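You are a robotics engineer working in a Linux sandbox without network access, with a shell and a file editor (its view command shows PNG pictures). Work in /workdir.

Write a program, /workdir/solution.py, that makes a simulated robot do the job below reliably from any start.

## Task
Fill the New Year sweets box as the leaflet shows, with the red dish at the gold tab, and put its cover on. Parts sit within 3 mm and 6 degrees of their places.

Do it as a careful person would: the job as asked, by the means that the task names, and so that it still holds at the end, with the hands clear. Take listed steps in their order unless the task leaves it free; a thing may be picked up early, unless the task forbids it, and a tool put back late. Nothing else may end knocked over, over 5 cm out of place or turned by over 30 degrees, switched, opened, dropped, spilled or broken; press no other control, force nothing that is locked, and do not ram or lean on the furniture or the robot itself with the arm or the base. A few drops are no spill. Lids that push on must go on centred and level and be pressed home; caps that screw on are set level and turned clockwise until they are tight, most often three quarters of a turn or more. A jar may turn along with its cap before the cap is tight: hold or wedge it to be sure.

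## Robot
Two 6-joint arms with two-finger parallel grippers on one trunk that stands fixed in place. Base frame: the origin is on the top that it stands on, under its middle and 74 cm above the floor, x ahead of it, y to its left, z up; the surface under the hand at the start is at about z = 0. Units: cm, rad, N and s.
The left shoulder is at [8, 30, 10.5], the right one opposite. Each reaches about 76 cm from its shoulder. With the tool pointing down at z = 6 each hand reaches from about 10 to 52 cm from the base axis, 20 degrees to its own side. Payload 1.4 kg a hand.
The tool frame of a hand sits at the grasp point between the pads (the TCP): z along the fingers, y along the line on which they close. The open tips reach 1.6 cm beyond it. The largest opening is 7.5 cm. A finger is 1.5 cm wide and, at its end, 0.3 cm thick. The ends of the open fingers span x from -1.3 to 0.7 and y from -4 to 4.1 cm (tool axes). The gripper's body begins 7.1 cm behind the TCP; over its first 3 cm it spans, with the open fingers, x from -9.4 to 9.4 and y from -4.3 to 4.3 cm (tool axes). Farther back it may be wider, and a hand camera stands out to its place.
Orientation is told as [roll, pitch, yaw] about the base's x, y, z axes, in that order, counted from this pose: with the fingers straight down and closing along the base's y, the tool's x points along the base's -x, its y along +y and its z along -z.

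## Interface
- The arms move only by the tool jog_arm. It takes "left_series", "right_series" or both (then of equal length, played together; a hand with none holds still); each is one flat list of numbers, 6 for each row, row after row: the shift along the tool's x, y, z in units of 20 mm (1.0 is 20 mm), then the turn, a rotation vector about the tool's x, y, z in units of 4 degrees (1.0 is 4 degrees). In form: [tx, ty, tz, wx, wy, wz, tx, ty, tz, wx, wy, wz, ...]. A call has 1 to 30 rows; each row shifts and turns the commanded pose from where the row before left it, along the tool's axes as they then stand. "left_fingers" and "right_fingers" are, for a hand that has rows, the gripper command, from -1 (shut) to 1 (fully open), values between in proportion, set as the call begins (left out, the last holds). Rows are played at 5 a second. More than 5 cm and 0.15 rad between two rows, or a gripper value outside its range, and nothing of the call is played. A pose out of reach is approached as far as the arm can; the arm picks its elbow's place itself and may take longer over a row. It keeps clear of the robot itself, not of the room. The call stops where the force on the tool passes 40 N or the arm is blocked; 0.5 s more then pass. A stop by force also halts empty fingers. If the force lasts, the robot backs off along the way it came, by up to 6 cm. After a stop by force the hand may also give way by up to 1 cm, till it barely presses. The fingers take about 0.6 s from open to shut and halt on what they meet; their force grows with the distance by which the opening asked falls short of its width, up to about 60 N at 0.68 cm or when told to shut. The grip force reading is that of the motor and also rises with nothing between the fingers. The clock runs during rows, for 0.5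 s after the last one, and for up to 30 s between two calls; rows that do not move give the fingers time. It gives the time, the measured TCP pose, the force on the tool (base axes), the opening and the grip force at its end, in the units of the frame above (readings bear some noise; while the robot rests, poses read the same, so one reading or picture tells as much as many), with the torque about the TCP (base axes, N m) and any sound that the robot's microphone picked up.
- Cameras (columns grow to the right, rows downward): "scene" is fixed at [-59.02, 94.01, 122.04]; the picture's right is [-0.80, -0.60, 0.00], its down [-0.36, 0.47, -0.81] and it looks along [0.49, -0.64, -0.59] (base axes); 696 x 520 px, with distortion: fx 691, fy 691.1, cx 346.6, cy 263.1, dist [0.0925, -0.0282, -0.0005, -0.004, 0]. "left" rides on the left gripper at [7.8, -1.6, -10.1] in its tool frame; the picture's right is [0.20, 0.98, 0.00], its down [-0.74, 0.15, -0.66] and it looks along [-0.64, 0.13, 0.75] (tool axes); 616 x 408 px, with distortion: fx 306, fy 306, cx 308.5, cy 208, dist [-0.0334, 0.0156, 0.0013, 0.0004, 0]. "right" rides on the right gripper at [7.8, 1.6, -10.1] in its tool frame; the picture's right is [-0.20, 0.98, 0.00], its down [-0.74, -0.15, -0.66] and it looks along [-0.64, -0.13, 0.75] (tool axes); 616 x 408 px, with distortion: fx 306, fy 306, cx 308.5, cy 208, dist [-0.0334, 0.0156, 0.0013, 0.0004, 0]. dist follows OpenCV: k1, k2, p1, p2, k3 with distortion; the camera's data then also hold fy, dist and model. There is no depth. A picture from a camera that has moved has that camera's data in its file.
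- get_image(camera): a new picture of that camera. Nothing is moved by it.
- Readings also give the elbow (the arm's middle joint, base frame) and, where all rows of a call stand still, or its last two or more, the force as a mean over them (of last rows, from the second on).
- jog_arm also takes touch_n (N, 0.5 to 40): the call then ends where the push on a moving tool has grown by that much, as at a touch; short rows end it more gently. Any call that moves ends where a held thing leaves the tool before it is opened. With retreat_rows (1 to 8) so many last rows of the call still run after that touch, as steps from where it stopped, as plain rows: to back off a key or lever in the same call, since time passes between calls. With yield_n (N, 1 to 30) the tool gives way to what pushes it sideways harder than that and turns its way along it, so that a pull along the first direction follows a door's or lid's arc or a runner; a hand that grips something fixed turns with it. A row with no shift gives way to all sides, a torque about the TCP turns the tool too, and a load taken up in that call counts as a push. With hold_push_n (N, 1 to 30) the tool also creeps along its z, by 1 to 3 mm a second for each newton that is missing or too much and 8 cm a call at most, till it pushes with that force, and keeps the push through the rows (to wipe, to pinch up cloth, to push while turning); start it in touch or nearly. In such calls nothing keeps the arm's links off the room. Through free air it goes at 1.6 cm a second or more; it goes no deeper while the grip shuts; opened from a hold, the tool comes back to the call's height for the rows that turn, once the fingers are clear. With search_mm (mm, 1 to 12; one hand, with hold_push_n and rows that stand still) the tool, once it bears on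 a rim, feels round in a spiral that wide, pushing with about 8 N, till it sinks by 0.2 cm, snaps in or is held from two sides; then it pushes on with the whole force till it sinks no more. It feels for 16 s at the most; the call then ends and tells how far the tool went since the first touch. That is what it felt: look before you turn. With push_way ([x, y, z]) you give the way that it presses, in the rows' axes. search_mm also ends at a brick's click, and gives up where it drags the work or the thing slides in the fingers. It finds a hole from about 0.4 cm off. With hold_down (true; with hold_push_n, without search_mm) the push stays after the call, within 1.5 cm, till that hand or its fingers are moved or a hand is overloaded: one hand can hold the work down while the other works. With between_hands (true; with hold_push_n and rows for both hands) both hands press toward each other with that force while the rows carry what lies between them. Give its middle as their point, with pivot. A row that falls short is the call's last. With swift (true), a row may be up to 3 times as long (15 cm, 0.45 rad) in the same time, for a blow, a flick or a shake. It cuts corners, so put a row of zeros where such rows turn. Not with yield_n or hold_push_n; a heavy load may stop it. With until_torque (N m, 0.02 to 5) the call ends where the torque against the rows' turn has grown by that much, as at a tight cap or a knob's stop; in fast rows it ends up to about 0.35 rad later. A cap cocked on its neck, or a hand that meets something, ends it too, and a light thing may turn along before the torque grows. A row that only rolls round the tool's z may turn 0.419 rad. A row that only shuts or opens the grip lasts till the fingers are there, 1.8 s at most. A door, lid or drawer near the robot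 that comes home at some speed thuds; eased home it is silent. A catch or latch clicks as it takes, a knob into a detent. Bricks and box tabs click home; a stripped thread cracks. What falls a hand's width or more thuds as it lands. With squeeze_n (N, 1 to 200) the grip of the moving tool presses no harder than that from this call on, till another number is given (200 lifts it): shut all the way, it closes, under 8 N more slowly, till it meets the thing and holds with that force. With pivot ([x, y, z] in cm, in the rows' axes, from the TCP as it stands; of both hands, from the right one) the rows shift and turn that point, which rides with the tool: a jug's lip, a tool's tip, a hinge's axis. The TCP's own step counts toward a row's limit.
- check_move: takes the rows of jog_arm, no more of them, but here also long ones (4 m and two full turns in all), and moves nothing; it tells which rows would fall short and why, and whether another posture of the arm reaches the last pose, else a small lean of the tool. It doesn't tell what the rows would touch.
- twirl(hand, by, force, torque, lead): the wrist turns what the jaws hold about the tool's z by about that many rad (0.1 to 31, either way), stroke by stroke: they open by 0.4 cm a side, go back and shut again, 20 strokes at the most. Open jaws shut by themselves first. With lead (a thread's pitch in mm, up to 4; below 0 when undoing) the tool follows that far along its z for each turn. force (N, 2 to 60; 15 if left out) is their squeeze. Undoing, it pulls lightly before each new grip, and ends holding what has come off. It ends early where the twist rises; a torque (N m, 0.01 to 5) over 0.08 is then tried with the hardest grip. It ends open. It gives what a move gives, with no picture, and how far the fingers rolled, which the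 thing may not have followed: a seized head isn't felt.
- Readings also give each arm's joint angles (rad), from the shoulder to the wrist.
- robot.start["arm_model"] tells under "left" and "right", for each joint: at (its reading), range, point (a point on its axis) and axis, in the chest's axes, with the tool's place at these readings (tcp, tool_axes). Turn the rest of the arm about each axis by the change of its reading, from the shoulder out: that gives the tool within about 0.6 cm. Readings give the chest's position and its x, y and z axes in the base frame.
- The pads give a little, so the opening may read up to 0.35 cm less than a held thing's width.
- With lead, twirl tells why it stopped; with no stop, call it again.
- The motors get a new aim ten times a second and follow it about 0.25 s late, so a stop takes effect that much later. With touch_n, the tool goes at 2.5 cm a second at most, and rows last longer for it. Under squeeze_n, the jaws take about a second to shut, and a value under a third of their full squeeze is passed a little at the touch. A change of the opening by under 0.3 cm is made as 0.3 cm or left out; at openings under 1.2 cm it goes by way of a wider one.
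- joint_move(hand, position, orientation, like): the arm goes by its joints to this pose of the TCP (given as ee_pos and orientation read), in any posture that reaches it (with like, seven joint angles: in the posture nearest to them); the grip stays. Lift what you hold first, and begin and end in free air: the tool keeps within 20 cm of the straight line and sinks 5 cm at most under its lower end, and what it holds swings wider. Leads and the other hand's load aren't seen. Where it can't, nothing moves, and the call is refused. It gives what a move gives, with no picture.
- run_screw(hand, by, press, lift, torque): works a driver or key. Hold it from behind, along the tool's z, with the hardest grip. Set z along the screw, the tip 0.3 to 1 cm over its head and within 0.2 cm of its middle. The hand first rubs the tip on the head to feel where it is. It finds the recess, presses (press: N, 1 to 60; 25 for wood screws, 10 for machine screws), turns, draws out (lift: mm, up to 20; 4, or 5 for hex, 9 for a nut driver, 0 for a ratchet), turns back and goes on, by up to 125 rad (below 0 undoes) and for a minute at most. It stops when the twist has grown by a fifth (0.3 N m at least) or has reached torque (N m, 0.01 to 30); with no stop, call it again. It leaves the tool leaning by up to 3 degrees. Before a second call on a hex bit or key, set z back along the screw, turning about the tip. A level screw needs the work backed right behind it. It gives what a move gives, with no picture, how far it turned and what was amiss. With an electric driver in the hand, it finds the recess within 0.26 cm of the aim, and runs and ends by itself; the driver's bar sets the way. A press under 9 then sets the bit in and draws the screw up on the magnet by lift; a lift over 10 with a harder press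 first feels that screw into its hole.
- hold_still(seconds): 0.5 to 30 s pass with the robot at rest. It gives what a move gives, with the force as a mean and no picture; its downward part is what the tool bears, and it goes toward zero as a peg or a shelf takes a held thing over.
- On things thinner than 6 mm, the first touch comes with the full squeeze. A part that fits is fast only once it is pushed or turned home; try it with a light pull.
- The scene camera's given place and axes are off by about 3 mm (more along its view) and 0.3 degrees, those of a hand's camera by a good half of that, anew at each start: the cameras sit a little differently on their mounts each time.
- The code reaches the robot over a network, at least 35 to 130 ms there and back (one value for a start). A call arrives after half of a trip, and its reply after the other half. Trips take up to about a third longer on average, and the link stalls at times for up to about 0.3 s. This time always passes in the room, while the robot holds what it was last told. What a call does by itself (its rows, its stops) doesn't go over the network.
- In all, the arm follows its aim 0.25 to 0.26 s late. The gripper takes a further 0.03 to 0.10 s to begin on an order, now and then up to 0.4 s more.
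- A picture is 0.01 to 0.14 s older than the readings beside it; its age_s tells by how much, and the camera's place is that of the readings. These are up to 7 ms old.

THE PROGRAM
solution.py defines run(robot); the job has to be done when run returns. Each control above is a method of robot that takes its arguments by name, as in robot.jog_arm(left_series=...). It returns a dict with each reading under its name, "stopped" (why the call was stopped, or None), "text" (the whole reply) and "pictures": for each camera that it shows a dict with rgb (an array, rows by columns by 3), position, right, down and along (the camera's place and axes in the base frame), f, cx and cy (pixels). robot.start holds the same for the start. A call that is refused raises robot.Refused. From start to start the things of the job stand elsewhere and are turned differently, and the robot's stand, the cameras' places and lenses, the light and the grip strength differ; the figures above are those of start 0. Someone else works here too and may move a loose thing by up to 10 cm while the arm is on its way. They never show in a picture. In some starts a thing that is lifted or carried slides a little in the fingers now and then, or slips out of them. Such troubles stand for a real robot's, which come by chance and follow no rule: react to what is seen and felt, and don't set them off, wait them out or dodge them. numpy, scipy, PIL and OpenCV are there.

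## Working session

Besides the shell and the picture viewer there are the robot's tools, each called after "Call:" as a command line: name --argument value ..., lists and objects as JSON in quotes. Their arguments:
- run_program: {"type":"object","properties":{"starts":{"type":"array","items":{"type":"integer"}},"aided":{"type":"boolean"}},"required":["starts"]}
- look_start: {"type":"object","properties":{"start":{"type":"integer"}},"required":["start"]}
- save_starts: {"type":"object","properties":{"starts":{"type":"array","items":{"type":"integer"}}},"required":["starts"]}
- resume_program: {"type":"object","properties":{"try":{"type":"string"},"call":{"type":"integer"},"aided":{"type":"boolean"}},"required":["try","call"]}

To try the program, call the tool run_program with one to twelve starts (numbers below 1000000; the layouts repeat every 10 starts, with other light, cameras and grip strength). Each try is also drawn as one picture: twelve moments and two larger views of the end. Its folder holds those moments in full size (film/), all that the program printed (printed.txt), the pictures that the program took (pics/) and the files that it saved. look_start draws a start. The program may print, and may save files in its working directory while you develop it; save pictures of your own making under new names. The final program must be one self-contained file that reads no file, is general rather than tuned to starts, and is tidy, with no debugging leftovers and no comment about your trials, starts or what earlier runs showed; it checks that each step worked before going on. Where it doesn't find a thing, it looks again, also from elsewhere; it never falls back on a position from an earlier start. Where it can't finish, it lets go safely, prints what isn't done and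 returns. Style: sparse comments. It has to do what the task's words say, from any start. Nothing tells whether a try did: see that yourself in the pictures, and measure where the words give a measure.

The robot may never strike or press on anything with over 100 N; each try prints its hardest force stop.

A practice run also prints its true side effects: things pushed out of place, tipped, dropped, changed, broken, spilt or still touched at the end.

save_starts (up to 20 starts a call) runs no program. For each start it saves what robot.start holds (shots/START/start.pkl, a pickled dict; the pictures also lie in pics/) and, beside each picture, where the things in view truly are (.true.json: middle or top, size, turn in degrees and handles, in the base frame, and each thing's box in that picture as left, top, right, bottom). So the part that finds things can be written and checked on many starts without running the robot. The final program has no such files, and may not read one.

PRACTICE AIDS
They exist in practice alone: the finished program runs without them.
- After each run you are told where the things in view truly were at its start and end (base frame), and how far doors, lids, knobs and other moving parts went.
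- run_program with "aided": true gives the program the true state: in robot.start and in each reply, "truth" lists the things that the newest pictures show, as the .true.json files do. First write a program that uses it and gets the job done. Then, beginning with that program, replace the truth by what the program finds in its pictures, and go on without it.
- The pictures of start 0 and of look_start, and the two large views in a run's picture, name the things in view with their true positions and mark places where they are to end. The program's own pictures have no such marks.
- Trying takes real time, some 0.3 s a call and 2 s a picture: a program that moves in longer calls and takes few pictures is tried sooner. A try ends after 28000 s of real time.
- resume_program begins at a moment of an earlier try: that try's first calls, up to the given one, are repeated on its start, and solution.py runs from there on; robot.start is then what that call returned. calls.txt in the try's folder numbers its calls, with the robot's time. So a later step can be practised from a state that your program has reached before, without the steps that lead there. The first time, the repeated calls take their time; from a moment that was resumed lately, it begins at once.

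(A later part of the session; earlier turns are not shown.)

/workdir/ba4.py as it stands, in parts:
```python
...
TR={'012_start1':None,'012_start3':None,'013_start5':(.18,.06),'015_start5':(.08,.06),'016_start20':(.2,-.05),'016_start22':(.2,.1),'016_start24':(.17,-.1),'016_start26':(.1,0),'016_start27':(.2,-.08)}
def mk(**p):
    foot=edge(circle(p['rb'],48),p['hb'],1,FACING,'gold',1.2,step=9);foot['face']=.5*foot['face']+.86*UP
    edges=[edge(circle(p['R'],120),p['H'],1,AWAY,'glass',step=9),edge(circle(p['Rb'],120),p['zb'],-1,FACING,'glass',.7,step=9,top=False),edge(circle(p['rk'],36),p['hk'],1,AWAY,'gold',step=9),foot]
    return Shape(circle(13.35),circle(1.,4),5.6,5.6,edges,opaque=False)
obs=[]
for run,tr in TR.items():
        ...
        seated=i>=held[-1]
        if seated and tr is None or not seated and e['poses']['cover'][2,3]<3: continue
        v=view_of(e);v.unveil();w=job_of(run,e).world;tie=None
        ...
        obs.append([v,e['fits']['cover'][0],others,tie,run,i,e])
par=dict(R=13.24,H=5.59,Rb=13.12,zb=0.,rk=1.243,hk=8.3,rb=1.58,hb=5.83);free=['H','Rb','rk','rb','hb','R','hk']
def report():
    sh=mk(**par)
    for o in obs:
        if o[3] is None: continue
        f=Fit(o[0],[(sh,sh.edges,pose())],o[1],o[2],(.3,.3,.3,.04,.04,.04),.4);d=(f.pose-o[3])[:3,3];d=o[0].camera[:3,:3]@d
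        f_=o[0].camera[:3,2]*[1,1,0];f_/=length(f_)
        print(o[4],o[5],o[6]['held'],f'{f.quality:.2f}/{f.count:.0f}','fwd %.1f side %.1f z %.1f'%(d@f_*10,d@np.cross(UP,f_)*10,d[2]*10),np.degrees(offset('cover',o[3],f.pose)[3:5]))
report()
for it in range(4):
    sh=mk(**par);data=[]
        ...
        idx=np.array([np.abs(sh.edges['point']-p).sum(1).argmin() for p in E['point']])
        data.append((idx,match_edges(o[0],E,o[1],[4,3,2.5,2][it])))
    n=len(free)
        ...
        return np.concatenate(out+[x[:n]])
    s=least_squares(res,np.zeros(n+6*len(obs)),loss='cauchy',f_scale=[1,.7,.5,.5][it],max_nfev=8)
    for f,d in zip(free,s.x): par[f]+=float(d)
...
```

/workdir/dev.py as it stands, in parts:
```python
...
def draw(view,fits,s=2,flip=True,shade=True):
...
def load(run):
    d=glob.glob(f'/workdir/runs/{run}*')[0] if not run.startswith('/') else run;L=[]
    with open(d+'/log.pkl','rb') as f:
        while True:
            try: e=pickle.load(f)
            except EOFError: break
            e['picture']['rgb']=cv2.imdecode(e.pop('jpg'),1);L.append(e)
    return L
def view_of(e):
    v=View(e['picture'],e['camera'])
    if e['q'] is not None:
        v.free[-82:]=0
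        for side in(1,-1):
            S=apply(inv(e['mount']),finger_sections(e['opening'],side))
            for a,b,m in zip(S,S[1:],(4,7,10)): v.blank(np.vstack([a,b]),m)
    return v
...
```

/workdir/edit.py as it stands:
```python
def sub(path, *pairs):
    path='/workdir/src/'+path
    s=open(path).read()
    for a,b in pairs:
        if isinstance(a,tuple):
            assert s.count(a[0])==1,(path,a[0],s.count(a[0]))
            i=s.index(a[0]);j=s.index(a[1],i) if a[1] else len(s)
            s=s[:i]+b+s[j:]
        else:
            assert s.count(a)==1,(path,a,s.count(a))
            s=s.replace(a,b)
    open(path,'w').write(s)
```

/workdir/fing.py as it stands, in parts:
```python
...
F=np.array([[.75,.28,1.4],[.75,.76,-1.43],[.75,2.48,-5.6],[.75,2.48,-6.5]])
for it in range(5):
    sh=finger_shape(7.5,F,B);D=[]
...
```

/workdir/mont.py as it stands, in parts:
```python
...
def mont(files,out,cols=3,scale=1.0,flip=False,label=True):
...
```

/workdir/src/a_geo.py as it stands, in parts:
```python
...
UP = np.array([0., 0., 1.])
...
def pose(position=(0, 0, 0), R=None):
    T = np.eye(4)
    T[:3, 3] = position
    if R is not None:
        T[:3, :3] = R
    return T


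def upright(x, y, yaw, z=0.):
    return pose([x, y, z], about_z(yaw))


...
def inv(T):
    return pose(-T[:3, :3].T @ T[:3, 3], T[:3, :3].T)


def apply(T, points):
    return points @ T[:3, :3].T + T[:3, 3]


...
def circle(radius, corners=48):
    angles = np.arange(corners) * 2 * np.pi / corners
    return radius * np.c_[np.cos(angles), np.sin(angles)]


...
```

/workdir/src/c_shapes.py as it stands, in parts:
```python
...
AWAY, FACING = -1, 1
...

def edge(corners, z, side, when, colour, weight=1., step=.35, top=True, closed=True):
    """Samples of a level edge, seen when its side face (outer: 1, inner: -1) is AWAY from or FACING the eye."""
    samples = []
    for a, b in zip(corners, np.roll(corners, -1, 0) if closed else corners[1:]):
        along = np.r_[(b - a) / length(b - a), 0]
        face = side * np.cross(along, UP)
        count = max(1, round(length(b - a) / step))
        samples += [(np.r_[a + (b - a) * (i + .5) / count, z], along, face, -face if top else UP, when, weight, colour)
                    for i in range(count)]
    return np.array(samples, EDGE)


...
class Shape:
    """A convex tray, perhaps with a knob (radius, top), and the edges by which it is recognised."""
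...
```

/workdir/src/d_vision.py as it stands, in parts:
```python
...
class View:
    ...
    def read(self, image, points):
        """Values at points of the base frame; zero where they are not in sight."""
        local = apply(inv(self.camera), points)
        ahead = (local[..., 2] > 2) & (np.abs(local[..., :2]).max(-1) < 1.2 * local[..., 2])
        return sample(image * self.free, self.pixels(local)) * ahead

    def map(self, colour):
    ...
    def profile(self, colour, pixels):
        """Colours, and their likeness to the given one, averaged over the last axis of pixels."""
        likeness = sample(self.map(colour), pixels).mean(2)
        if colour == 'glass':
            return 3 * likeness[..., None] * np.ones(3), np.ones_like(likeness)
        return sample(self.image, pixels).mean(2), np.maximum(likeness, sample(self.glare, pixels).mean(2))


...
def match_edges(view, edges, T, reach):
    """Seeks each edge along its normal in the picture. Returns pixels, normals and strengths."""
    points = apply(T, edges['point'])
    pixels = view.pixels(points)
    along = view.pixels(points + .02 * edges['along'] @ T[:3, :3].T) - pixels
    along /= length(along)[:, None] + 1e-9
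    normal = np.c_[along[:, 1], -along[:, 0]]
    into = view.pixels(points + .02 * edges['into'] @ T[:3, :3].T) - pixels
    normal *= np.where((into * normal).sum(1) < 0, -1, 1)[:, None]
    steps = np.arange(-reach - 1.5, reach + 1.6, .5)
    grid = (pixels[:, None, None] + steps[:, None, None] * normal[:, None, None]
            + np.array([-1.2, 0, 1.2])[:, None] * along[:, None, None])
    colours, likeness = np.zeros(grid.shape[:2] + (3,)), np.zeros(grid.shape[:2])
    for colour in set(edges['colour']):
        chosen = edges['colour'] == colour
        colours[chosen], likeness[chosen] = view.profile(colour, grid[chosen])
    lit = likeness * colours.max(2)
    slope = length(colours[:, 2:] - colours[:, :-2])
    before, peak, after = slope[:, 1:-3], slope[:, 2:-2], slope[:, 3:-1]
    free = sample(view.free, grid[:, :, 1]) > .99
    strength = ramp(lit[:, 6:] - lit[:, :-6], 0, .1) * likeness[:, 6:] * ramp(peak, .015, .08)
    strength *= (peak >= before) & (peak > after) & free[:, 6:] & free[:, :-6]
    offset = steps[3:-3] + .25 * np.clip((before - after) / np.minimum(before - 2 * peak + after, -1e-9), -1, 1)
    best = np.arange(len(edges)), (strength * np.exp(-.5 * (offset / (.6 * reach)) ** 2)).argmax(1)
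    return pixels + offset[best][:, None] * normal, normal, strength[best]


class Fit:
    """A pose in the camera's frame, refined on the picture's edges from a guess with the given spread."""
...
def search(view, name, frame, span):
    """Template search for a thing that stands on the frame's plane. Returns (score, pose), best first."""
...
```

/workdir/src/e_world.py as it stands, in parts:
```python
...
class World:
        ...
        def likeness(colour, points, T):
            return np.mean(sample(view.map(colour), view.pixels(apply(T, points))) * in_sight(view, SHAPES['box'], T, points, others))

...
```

View /tmp/a.png

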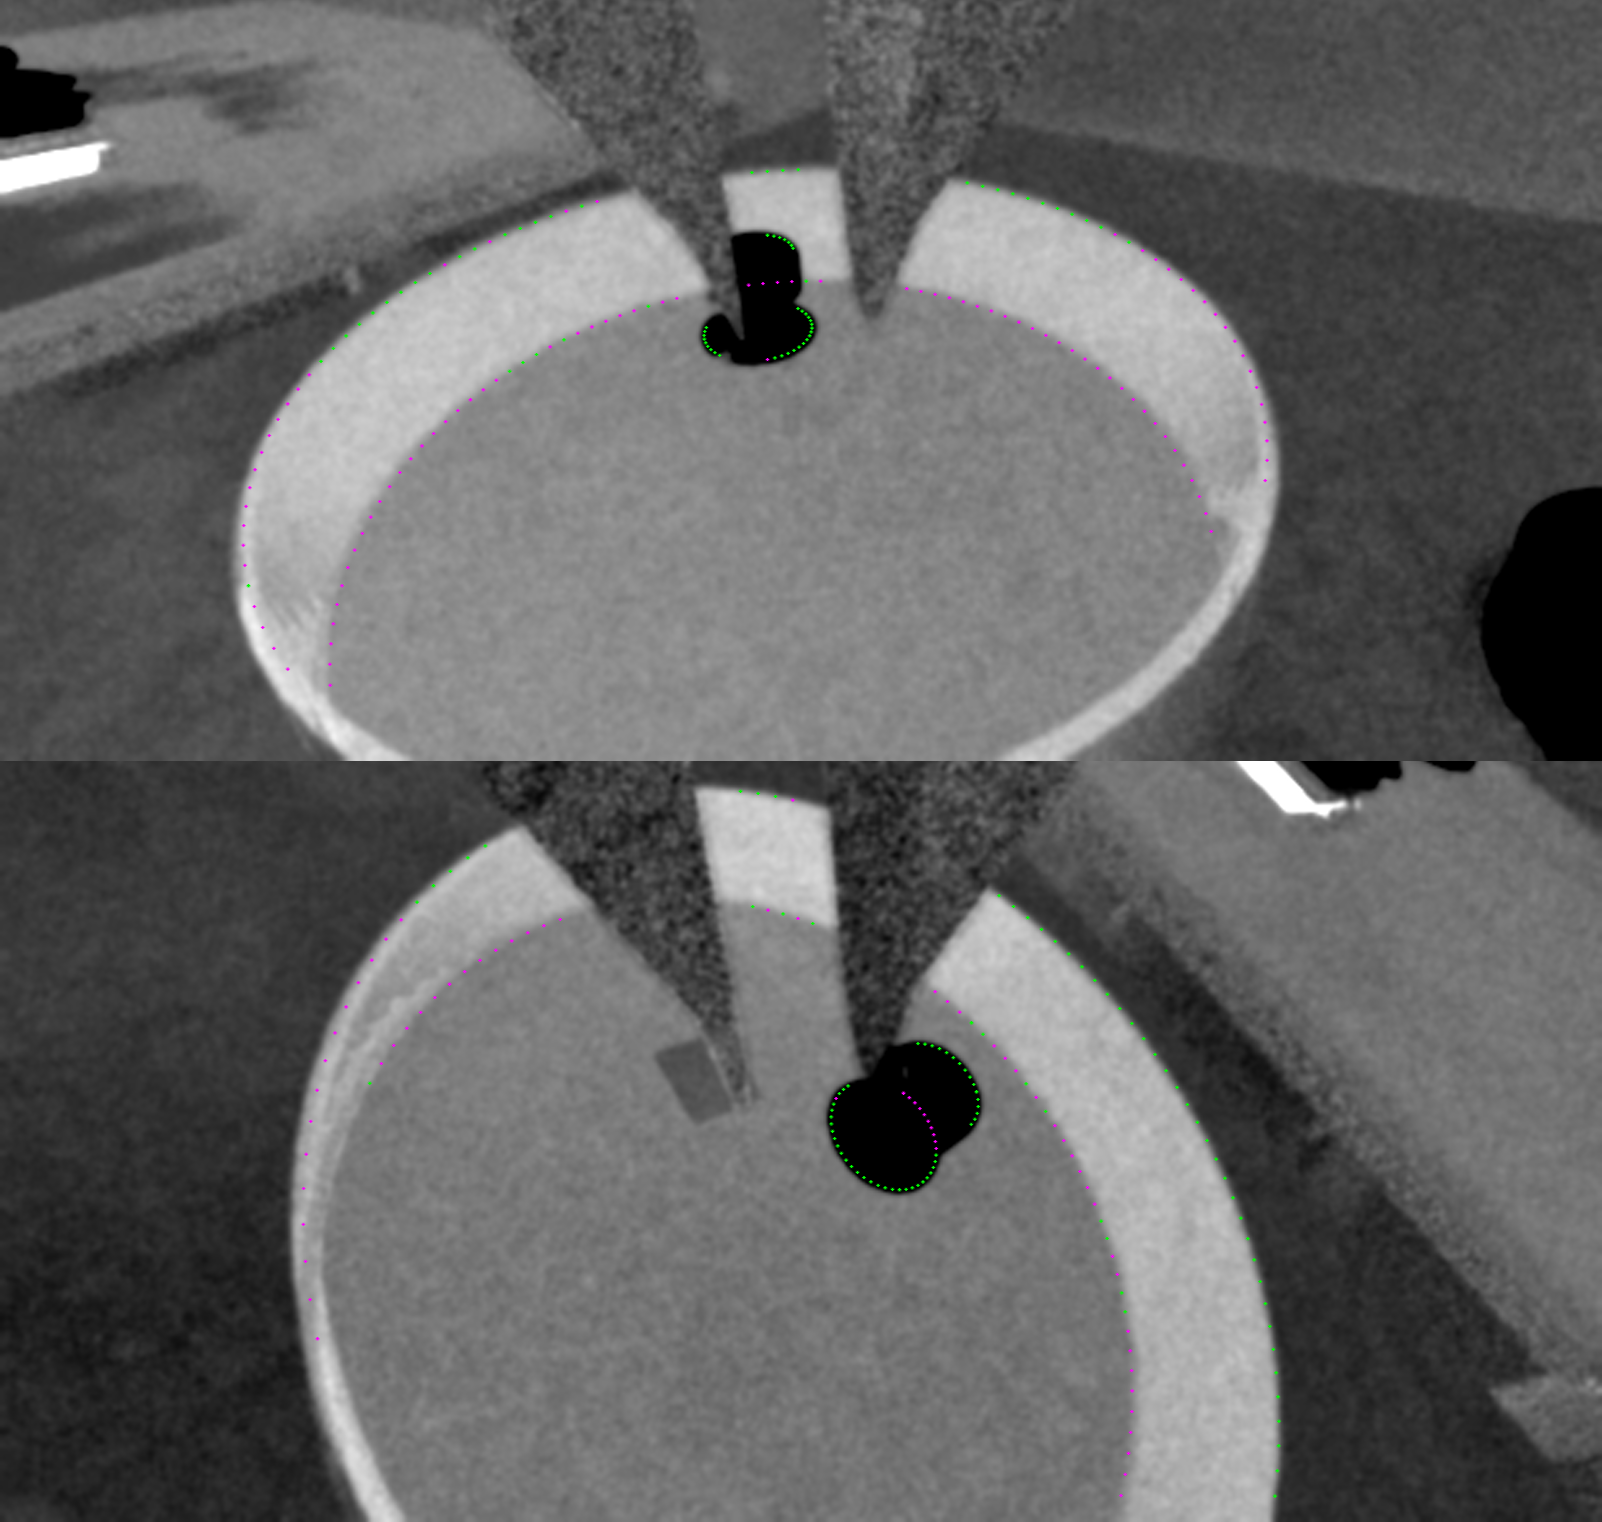

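```bash
cd /workdir; python3 - <<'E'
from edit import sub
sub('c_shapes.py',
 ("def edge(corners, z, side, when, colour, weight=1., step=.35, top=True, closed=True):", "def edge(corners, z, side, when, colour, weight=1., step=.35, top=True, closed=True, bevel=0.):"),
 ("        face = side * np.cross(along, UP)\n", "        outward = side * np.cross(along, UP)\n        face = np.cos(bevel) * outward + np.sin(bevel) * UP\n"),
 ("-face if top else UP, when", "-outward if top else UP, when"))
sub('d_vision.py',
 ("            return 3 * likeness[..., None] * np.ones(3), np.ones_like(likeness)", "            return 6 * likeness[..., None] * np.ones(3), np.ones_like(likeness)"),
 ("    steps = np.arange(-reach - 1.5", "    along[edges['colour'] == 'glass'] *= 2.5\n    steps = np.arange(-reach - 1.5"))
s=open('ba4.py').read()
a=s.index('def mk');b=s.index('obs=[]')
s=s[:a]+'''def mk(**p):
    edges=[edge(circle(p['R1'],120),p['H1'],1,AWAY,'glass',step=9,bevel=BEV),edge(circle(p['R2'],120),p['H2'],1,FACING,'glass',step=9,bevel=BEV),edge(circle(p['Rb'],120),0,-1,FACING,'glass',.7,step=9,top=False),edge(circle(p['rk'],36),p['hk'],1,AWAY,'gold',step=9),edge(circle(p['rb'],36),p['hb'],1,FACING,'gold',step=9,bevel=1.05)]
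    return Shape(circle(13.35),circle(1.,4),5.6,5.6,edges,opaque=False)
BEV=float(sys.argv[1])
'''+s[b:]
s=s.replace("par=dict(R=13.24,H=5.59,Rb=13.12,zb=0.,rk=1.243,hk=8.3,rb=1.58,hb=5.83);free=['H','Rb','rk','rb','hb','R','hk']","""par=dict(R1=13.0,H1=5.7,R2=13.35,H2=5.35,Rb=13.12,rk=1.243,hk=8.27,rb=1.6,hb=5.75);free=list(par)
sh=mk(**par)
for run,ii in(('017_start31',(8,9,11,12,16)),('017_start33',(10,11,13,14)),('016_start24',(62,63)),('016_start26',(73,74))):
    L=load(run)
    for i in ii:
        e=L[i];v=view_of(e);centre=apply(v.camera,np.array([0,0,1.2*v.camera[2,3]]))[:2];P=inv(v.camera)@search(v,'cover',upright(*centre,0),28)[0][1]
        for k in range(2): P=Fit(v,[(sh,sh.edges,pose())],P,[],(2,2,.6,.04,.04,.3),1.2).pose
        obs.append([v,P,[],None,run,i,e])""")
s=s.replace("        if o[3] is None: continue\n","""        if o[3] is None:
            f=Fit(o[0],[(sh,sh.edges,pose())],o[1],o[2],(.3,.3,.3,.04,.04,.04),.4);T=o[0].camera@f.pose;o[6]['f']=f
            if o[6]['held'] is None: print(o[4],o[5],f'{f.quality:.2f}/{f.count:.0f}',T[:3,3],np.degrees(T[:2,2]))
            continue
""").replace("report()\nfor it","for it").replace("o[0].camera","o[0].camera").replace("for it in range(4)","for it in range(5)").replace("[4,3,2.5,2][it]","[6,4,3,2.5,2][it]").replace("[1,.7,.5,.5][it]","[1.5,1,.7,.5,.5][it]").replace("if seated and tr is None or not seated and e['poses']['cover'][2,3]<3: continue","if seated and tr is None or not seated and (e['poses']['cover'][2,3]<3 or i%2): continue")
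s+='''
ims=[]
for o in [obs[-13],obs[-11],[o for o in obs if o[3] is None][6],obs[-3]]:
    v=o[0];g=((v.map('glass')+.05)*1800).clip(0,255).astype(np.uint8);v.picture['rgb']=np.dstack([g]*3);ims.append(draw(v,[o[6]['f']],1.6,shade=False))
mont(ims,'/tmp/a.png',2)
'''
open('ba5.py','w').write(s)
E
time python3 ba5.py .785
```

```text
{'R1': 13.175, 'H1': 5.651, 'R2': 13.403, 'H2': 5.392, 'Rb': 13.166, 'rk': 1.25, 'hk': 8.289, 'rb': 1.591, 'hb': 5.813} mad 0.303
{'R1': 13.128, 'H1': 5.671, 'R2': 13.408, 'H2': 5.292, 'Rb': 13.154, 'rk': 1.242, 'hk': 8.24, 'rb': 1.61, 'hb': 5.723} mad 0.218
{'R1': 13.132, 'H1': 5.668, 'R2': 13.408, 'H2': 5.3, 'Rb': 13.152, 'rk': 1.239, 'hk': 8.241, 'rb': 1.609, 'hb': 5.72} mad 0.205
{'R1': 13.145, 'H1': 5.66, 'R2': 13.409, 'H2': 5.304, 'Rb': 13.152, 'rk': 1.235, 'hk': 8.246, 'rb': 1.609, 'hb': 5.721} mad 0.192
{'R1': 13.149, 'H1': 5.657, 'R2': 13.409, 'H2': 5.305, 'Rb': 13.15, 'rk': 1.235, 'hk': 8.245, 'rb': 1.609, 'hb': 5.721} mad 0.192
013_start5 88 cover 0.58/49 fwd -0.7 side 0.2 z 0.3 [0.97 0.2 ]
013_start5 89 None 0.88/91 fwd -1.2 side 0.0 z 0.3 [-0.17  0.12]
013_start5 90 None 0.82/99 fwd -0.2 side -0.4 z 0.2 [ 0.16 -0.05]
013_start5 91 None 0.80/86 fwd 0.1 side 0.4 z -0.2 [0.48 0.06]
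013_start5 92 None 0.93/43 fwd 0.0 side 0.2 z 0.1 [ 0.46 -0.02]
013_start5 94 None 0.82/55 fwd 0.4 side -0.0 z -0.1 [-0.27 -0.58]
013_start5 95 None 0.66/53 fwd 0.1 side 0.2 z -0.4 [ 0.19 -0.15]
013_start5 96 None 0.83/77 fwd 0.3 side -0.1 z -0.5 [-0.6  -0.53]
013_start5 97 None 0.67/64 fwd 0.0 side 0.4 z -0.3 [0.52 0.17]
015_start5 12 cover 0.76/62 fwd -0.6 side 0.7 z 1.1 [ 0.3 -0.5]
015_start5 13 None 0.90/98 fwd -0.6 side 0.9 z 0.1 [ 0.06 -0.02]
016_start20 85 cover 0.85/55 fwd -0.5 side 0.6 z 0.8 [-0.18  0.03]
016_start20 86 None 0.87/94 fwd -0.7 side 0.8 z 0.1 [ 0.25 -0.21]
016_start22 85 cover 0.85/62 fwd -0.6 side -0.3 z 0.8 [0.18 0.15]
016_start22 86 None 0.87/99 fwd -0.2 side -0.2 z -0.9 [-0.17 -0.11]
016_start24 70 cover 0.79/61 fwd -0.5 side 0.8 z 0.6 [-0.36  0.2 ]
016_start24 71 None 0.89/98 fwd 0.8 side 1.0 z -1.4 [-0.14 -0.11]
016_start26 88 cover 0.75/61 fwd -0.8 side -0.0 z 1.1 [0.04 0.51]
016_start26 89 None 0.86/79 fwd 0.2 side 0.1 z -0.5 [ 0.16 -0.24]
016_start27 82 cover 0.77/53 fwd 0.2 side 0.7 z -0.4 [-0.03  0.15]
016_start27 83 None 0.91/102 fwd -0.4 side 0.7 z -0.7 [ 0.08 -0.15]
017_start31 8 0.88/131 [40.99 18.93  0.31] [ 0.43 -1.28]
017_start31 9 0.92/117 [41.   19.1   0.56] [ 0.38 -1.09]
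017_start31 11 0.90/128 [41.27 19.21  0.56] [ 0.06 -0.96]
017_start31 12 0.87/126 [41.58 19.    0.49] [-0.07 -1.66]
017_start31 16 0.88/116 [41.43 19.    0.52] [ 0.34 -1.69]
017_start33 10 0.79/112 [35.65 13.94  0.44] [ 0.16 -0.7 ]
017_start33 11 0.79/106 [35.53 14.02  0.45] [ 0.15 -0.88]
017_start33 13 0.76/100 [35.57 13.97  0.5 ] [-0.04 -0.78]
017_start33 14 0.77/114 [35.82 13.86  0.46] [ 0.32 -1.08]
016_start24 62 0.88/128 [38.75 11.12  0.36] [ 0.25 -1.08]
016_start24 63 0.82/130 [38.82 11.17  0.3 ] [ 0.17 -1.05]
016_start26 73 0.82/117 [38.   16.49  0.34] [ 0.23 -0.97]
016_start26 74 0.81/130 [38.16 16.48  0.27] [ 0.25 -0.69]
real	1m25.230s
user	1m34.700s
sys	0m1.338s
```

View /tmp/a.png

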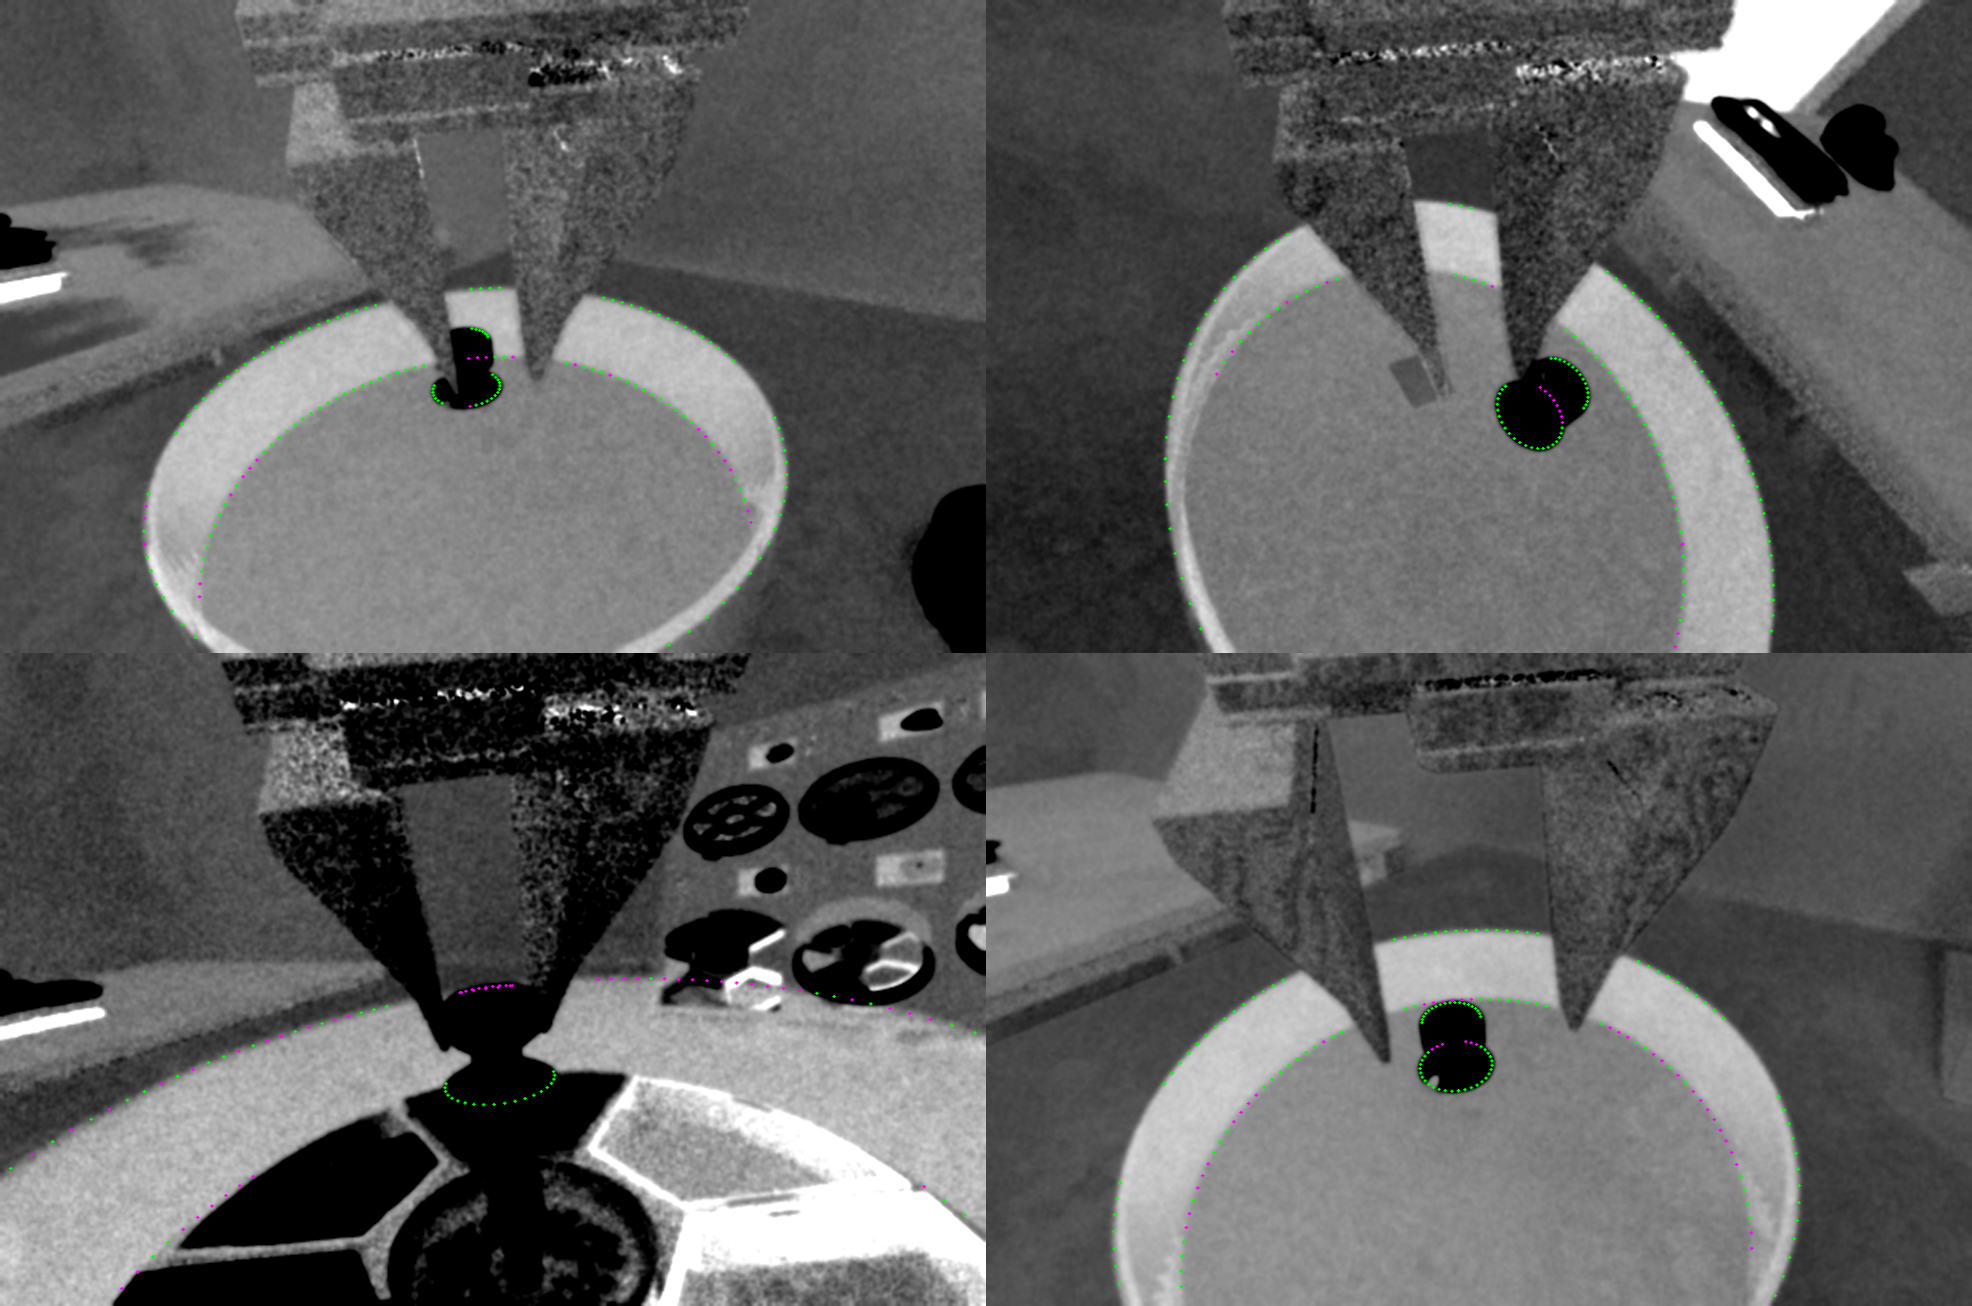

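```bash
cd /workdir; ls; wc -l src/*; cat build.sh; cat src/c_shapes.py
```

```text
__pycache__
ba.py
ba2.py
ba3.py
ba4.py
ba5.py
brief.sh
brief2.sh
build.sh
check.py
dev.py
e1.py
e2.py
edit.py
fing.py
inject.py
kin.py
mont.py
mot0.py
old
pics
runs
shots
show.py
solution.py
src
start0
t1.py
t2.py
t3.py
t4.py
t5.py
t6.py
t7.py
t8.py
tmp
vis.py
vis0.py
zoom.py
   95 src/a_geo.py
   59 src/b_chain.py
  146 src/b_hand.py
  122 src/c_shapes.py
  232 src/d_vision.py
  324 src/e_world.py
  468 src/f_job.py
   30 src/z_debug.py
 1476 total
#!/bin/bash
# build.sh [final] [extra python lines]
cd /workdir
if [ "$1" = final ]; then cat src/[a-y]_*.py | grep -v '#dbg' > solution.py
else cat src/[a-z]_*.py > solution.py; echo "$1" >> solution.py; fi
python3 -m py_compile solution.py
# ---------------------------------------------------------------- the things of the job

SECTORS = ('red', 'green', 'blue', 'yellow', 'white', 'pink')  # anticlockwise from the tab, as on the leaflet
STEPS = ('red', 'blue', 'green', 'pink', 'white', 'yellow', 'purple', 'cover')
FLOOR, FLANGE, DIVIDER, BOX_WALL = .97, 1.06, 2.16, 3.
DISH_HEIGHT, DISH_FILL, DISH_WALL, DISH_CENTRE = 3.2, 1.5, .3, 8.25

AWAY, FACING = -1, 1
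EDGE = np.dtype([('point', float, 3), ('along', float, 3), ('face', float, 3), ('into', float, 3),
                 ('when', int), ('weight', float), ('colour', 'U8')])


def edge(corners, z, side, when, colour, weight=1., step=.35, top=True, closed=True, bevel=0.):
    """Samples of a level edge, seen when its side face (outer: 1, inner: -1) is AWAY from or FACING the eye."""
    samples = []
    for a, b in zip(corners, np.roll(corners, -1, 0) if closed else corners[1:]):
        along = np.r_[(b - a) / length(b - a), 0]
        outward = side * np.cross(along, UP)
        face = np.cos(bevel) * outward + np.sin(bevel) * UP
        count = max(1, round(length(b - a) / step))
        samples += [(np.r_[a + (b - a) * (i + .5) / count, z], along, face, -outward if top else UP, when, weight, colour)
                    for i in range(count)]
    return np.array(samples, EDGE)


def side_planes(corners):
    sides = np.roll(corners, -1, 0) - corners
    normals = np.c_[sides[:, 1], -sides[:, 0]] / length(sides)[:, None]
    return normals, (normals * corners).sum(1)


def outside(planes, points):
    return (points[:, :2] @ planes[0].T - planes[1]).max(1)


class Shape:
    """A convex tray, perhaps with a knob (radius, top), and the edges by which it is recognised."""

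    def __init__(self, outline, hollow, height, fill, edges, knob=None, opaque=True):
        self.outline, self.height, self.fill, self.knob, self.opaque = outline, height, fill, knob, opaque
        self.outer, self.inner = side_planes(outline), side_planes(hollow)
        self.edges = np.concatenate(edges)
        self.rim = self.edges[self.edges['point'][:, 2] >= height]
        self.sweets = at_height(np.vstack([hollow * share for share in (.3, .5, .7)]), fill + .3)
        around = edge(outline, 0, 1, AWAY, '', step=1.2)['point'][:, :2]
        around = np.vstack([around, outline])
        self.hull = np.vstack([at_height(around, 0), at_height(around, height), at_height(around / 2, 0)])

    def clearance(self, points, with_knob=True):
        body = np.maximum(outside(self.outer, points), points[:, 2] - self.height)
        gaps = np.maximum(body, np.minimum(-outside(self.inner, points), points[:, 2] - self.fill))
        if self.knob and with_knob:
            gaps = np.minimum(gaps, np.maximum(length(points[:, :2]) - self.knob[0], points[:, 2] - self.knob[1]))
        return gaps.min()

    def hides(self, points, eye, margin):
        if not self.opaque:
            return np.zeros(len(points), bool)
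        rays, z = eye - points, points[:, 2]
        within = (outside(self.outer, points) < -.1) & (z < self.height - .05) & (z > -.05)
        at_rim = points + rays * ((self.height - z) / np.maximum(rays[:, 2], 1e-6))[:, None]
        normals, offsets = self.outer
        gap = np.c_[points[:, :2] @ normals.T - offsets, z - self.height, -z] - margin
        rate = np.c_[rays[:, :2] @ normals.T, rays[:, 2], -rays[:, 2]]
        crossing = -gap / np.where(np.abs(rate) < 1e-9, 1e-9, rate)
        enters = np.where(rate < 0, crossing, 0).max(1).clip(0)
        leaves = np.where(rate >= 0, crossing, 1).min(1)
        buried = (z < self.fill - .3) & (margin > 0)
        return np.where(within, buried | (outside(self.inner, at_rim) > -.12), leaves > enters + .01)


def sector_outline(inset=0.):
    """Corners of a sector dish about its middle; x points away from the box's axis."""
    outer, inner, gap = 12. - inset, 4.5 + inset, .27 + inset
    half_angle = np.pi / 6 - np.arcsin(gap / outer)
    angles = np.linspace(-half_angle, half_angle, 7)
    half_width = inner * np.tan(np.pi / 6) - gap / np.cos(np.pi / 6)
    arc = outer * np.c_[np.cos(angles), np.sin(angles)]
    return np.vstack([[inner, -half_width], arc, [inner, half_width]]) - [DISH_CENTRE, 0]


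def dish_edges(outer, inner, height, colour):
    return [edge(outer, height, 1, AWAY, colour), edge(outer, height, 1, FACING, colour, .4),
            edge(inner, height, -1, AWAY, colour), edge(inner, height, -1, FACING, colour, .6),
            edge(outer, .43, 1, FACING, colour, .7, top=False), edge(inner, DISH_FILL, -1, FACING, colour, .3, top=False)]


def sector_shape(colour):
    outer, inner = sector_outline(), sector_outline(DISH_WALL)
    return Shape(outer, inner, DISH_HEIGHT, DISH_FILL, dish_edges(outer, inner, DISH_HEIGHT, colour))


def round_shape():
    edges = dish_edges(circle(4., 72), circle(3.68, 72), 3., 'purple') + [edge(circle(.775, 20), 5., 1, AWAY, 'gold')]
    return Shape(circle(4., 24), circle(3.68, 24), 3., DISH_FILL, edges, knob=(.78, 5.))


def box_shape():
    flange, outer, inner = circle(13.4, 120), circle(12.6, 120), circle(12.205, 120)
    edges = [edge(outer, BOX_WALL, 1, AWAY, 'box', step=.7), edge(inner, BOX_WALL, -1, AWAY, 'box', step=.7),
             edge(inner, FLOOR, -1, FACING, 'box', step=.7, top=False),
             edge(flange, FLANGE, 1, FACING, 'box', .15, step=.7, top=False), edge(flange, 1.17, 1, AWAY, 'box', .5, step=.7),
             edge(circle(4.338, 64), DIVIDER, 1, AWAY, 'gold'), edge(circle(4.157, 64), DIVIDER, -1, AWAY, 'gold')]
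    for k, side in itertools.product(range(6), (1, -1)):
        divider = np.array([[4.9, side * .092], [11.9, side * .092]]) @ about_z(np.pi / 6 + k * np.pi / 3)[:2, :2].T
        edges.append(edge(divider, DIVIDER, -side, AWAY, 'gold', step=.5, closed=False))
    return Shape(circle(12.6), circle(12.2), BOX_WALL, DIVIDER, edges)


def cover_shape():
    foot = edge(circle(1.6, 48), 5.735, 1, FACING, 'gold', 1.2)
    foot['face'] = .5 * foot['face'] + .86 * UP
    edges = [edge(circle(13.255, 120), 5.615, 1, AWAY, 'glass', step=.7), edge(circle(1.24, 36), 8.265, 1, AWAY, 'gold'), foot,
             edge(circle(13.12, 120), 0, -1, FACING, 'glass', .7, step=.7, top=False)]
    return Shape(circle(13.35), circle(1., 4), 5.6, 5.6, edges, knob=(1.3, 8.3), opaque=False)


SYMMETRY = {**dict.fromkeys(SECTORS, 2 * np.pi), 'box': np.pi / 3, 'purple': 1e-3, 'cover': 1e-3}
SHAPES = {**{name: sector_shape(name) for name in SECTORS},
          'purple': round_shape(), 'box': box_shape(), 'cover': cover_shape()}
```

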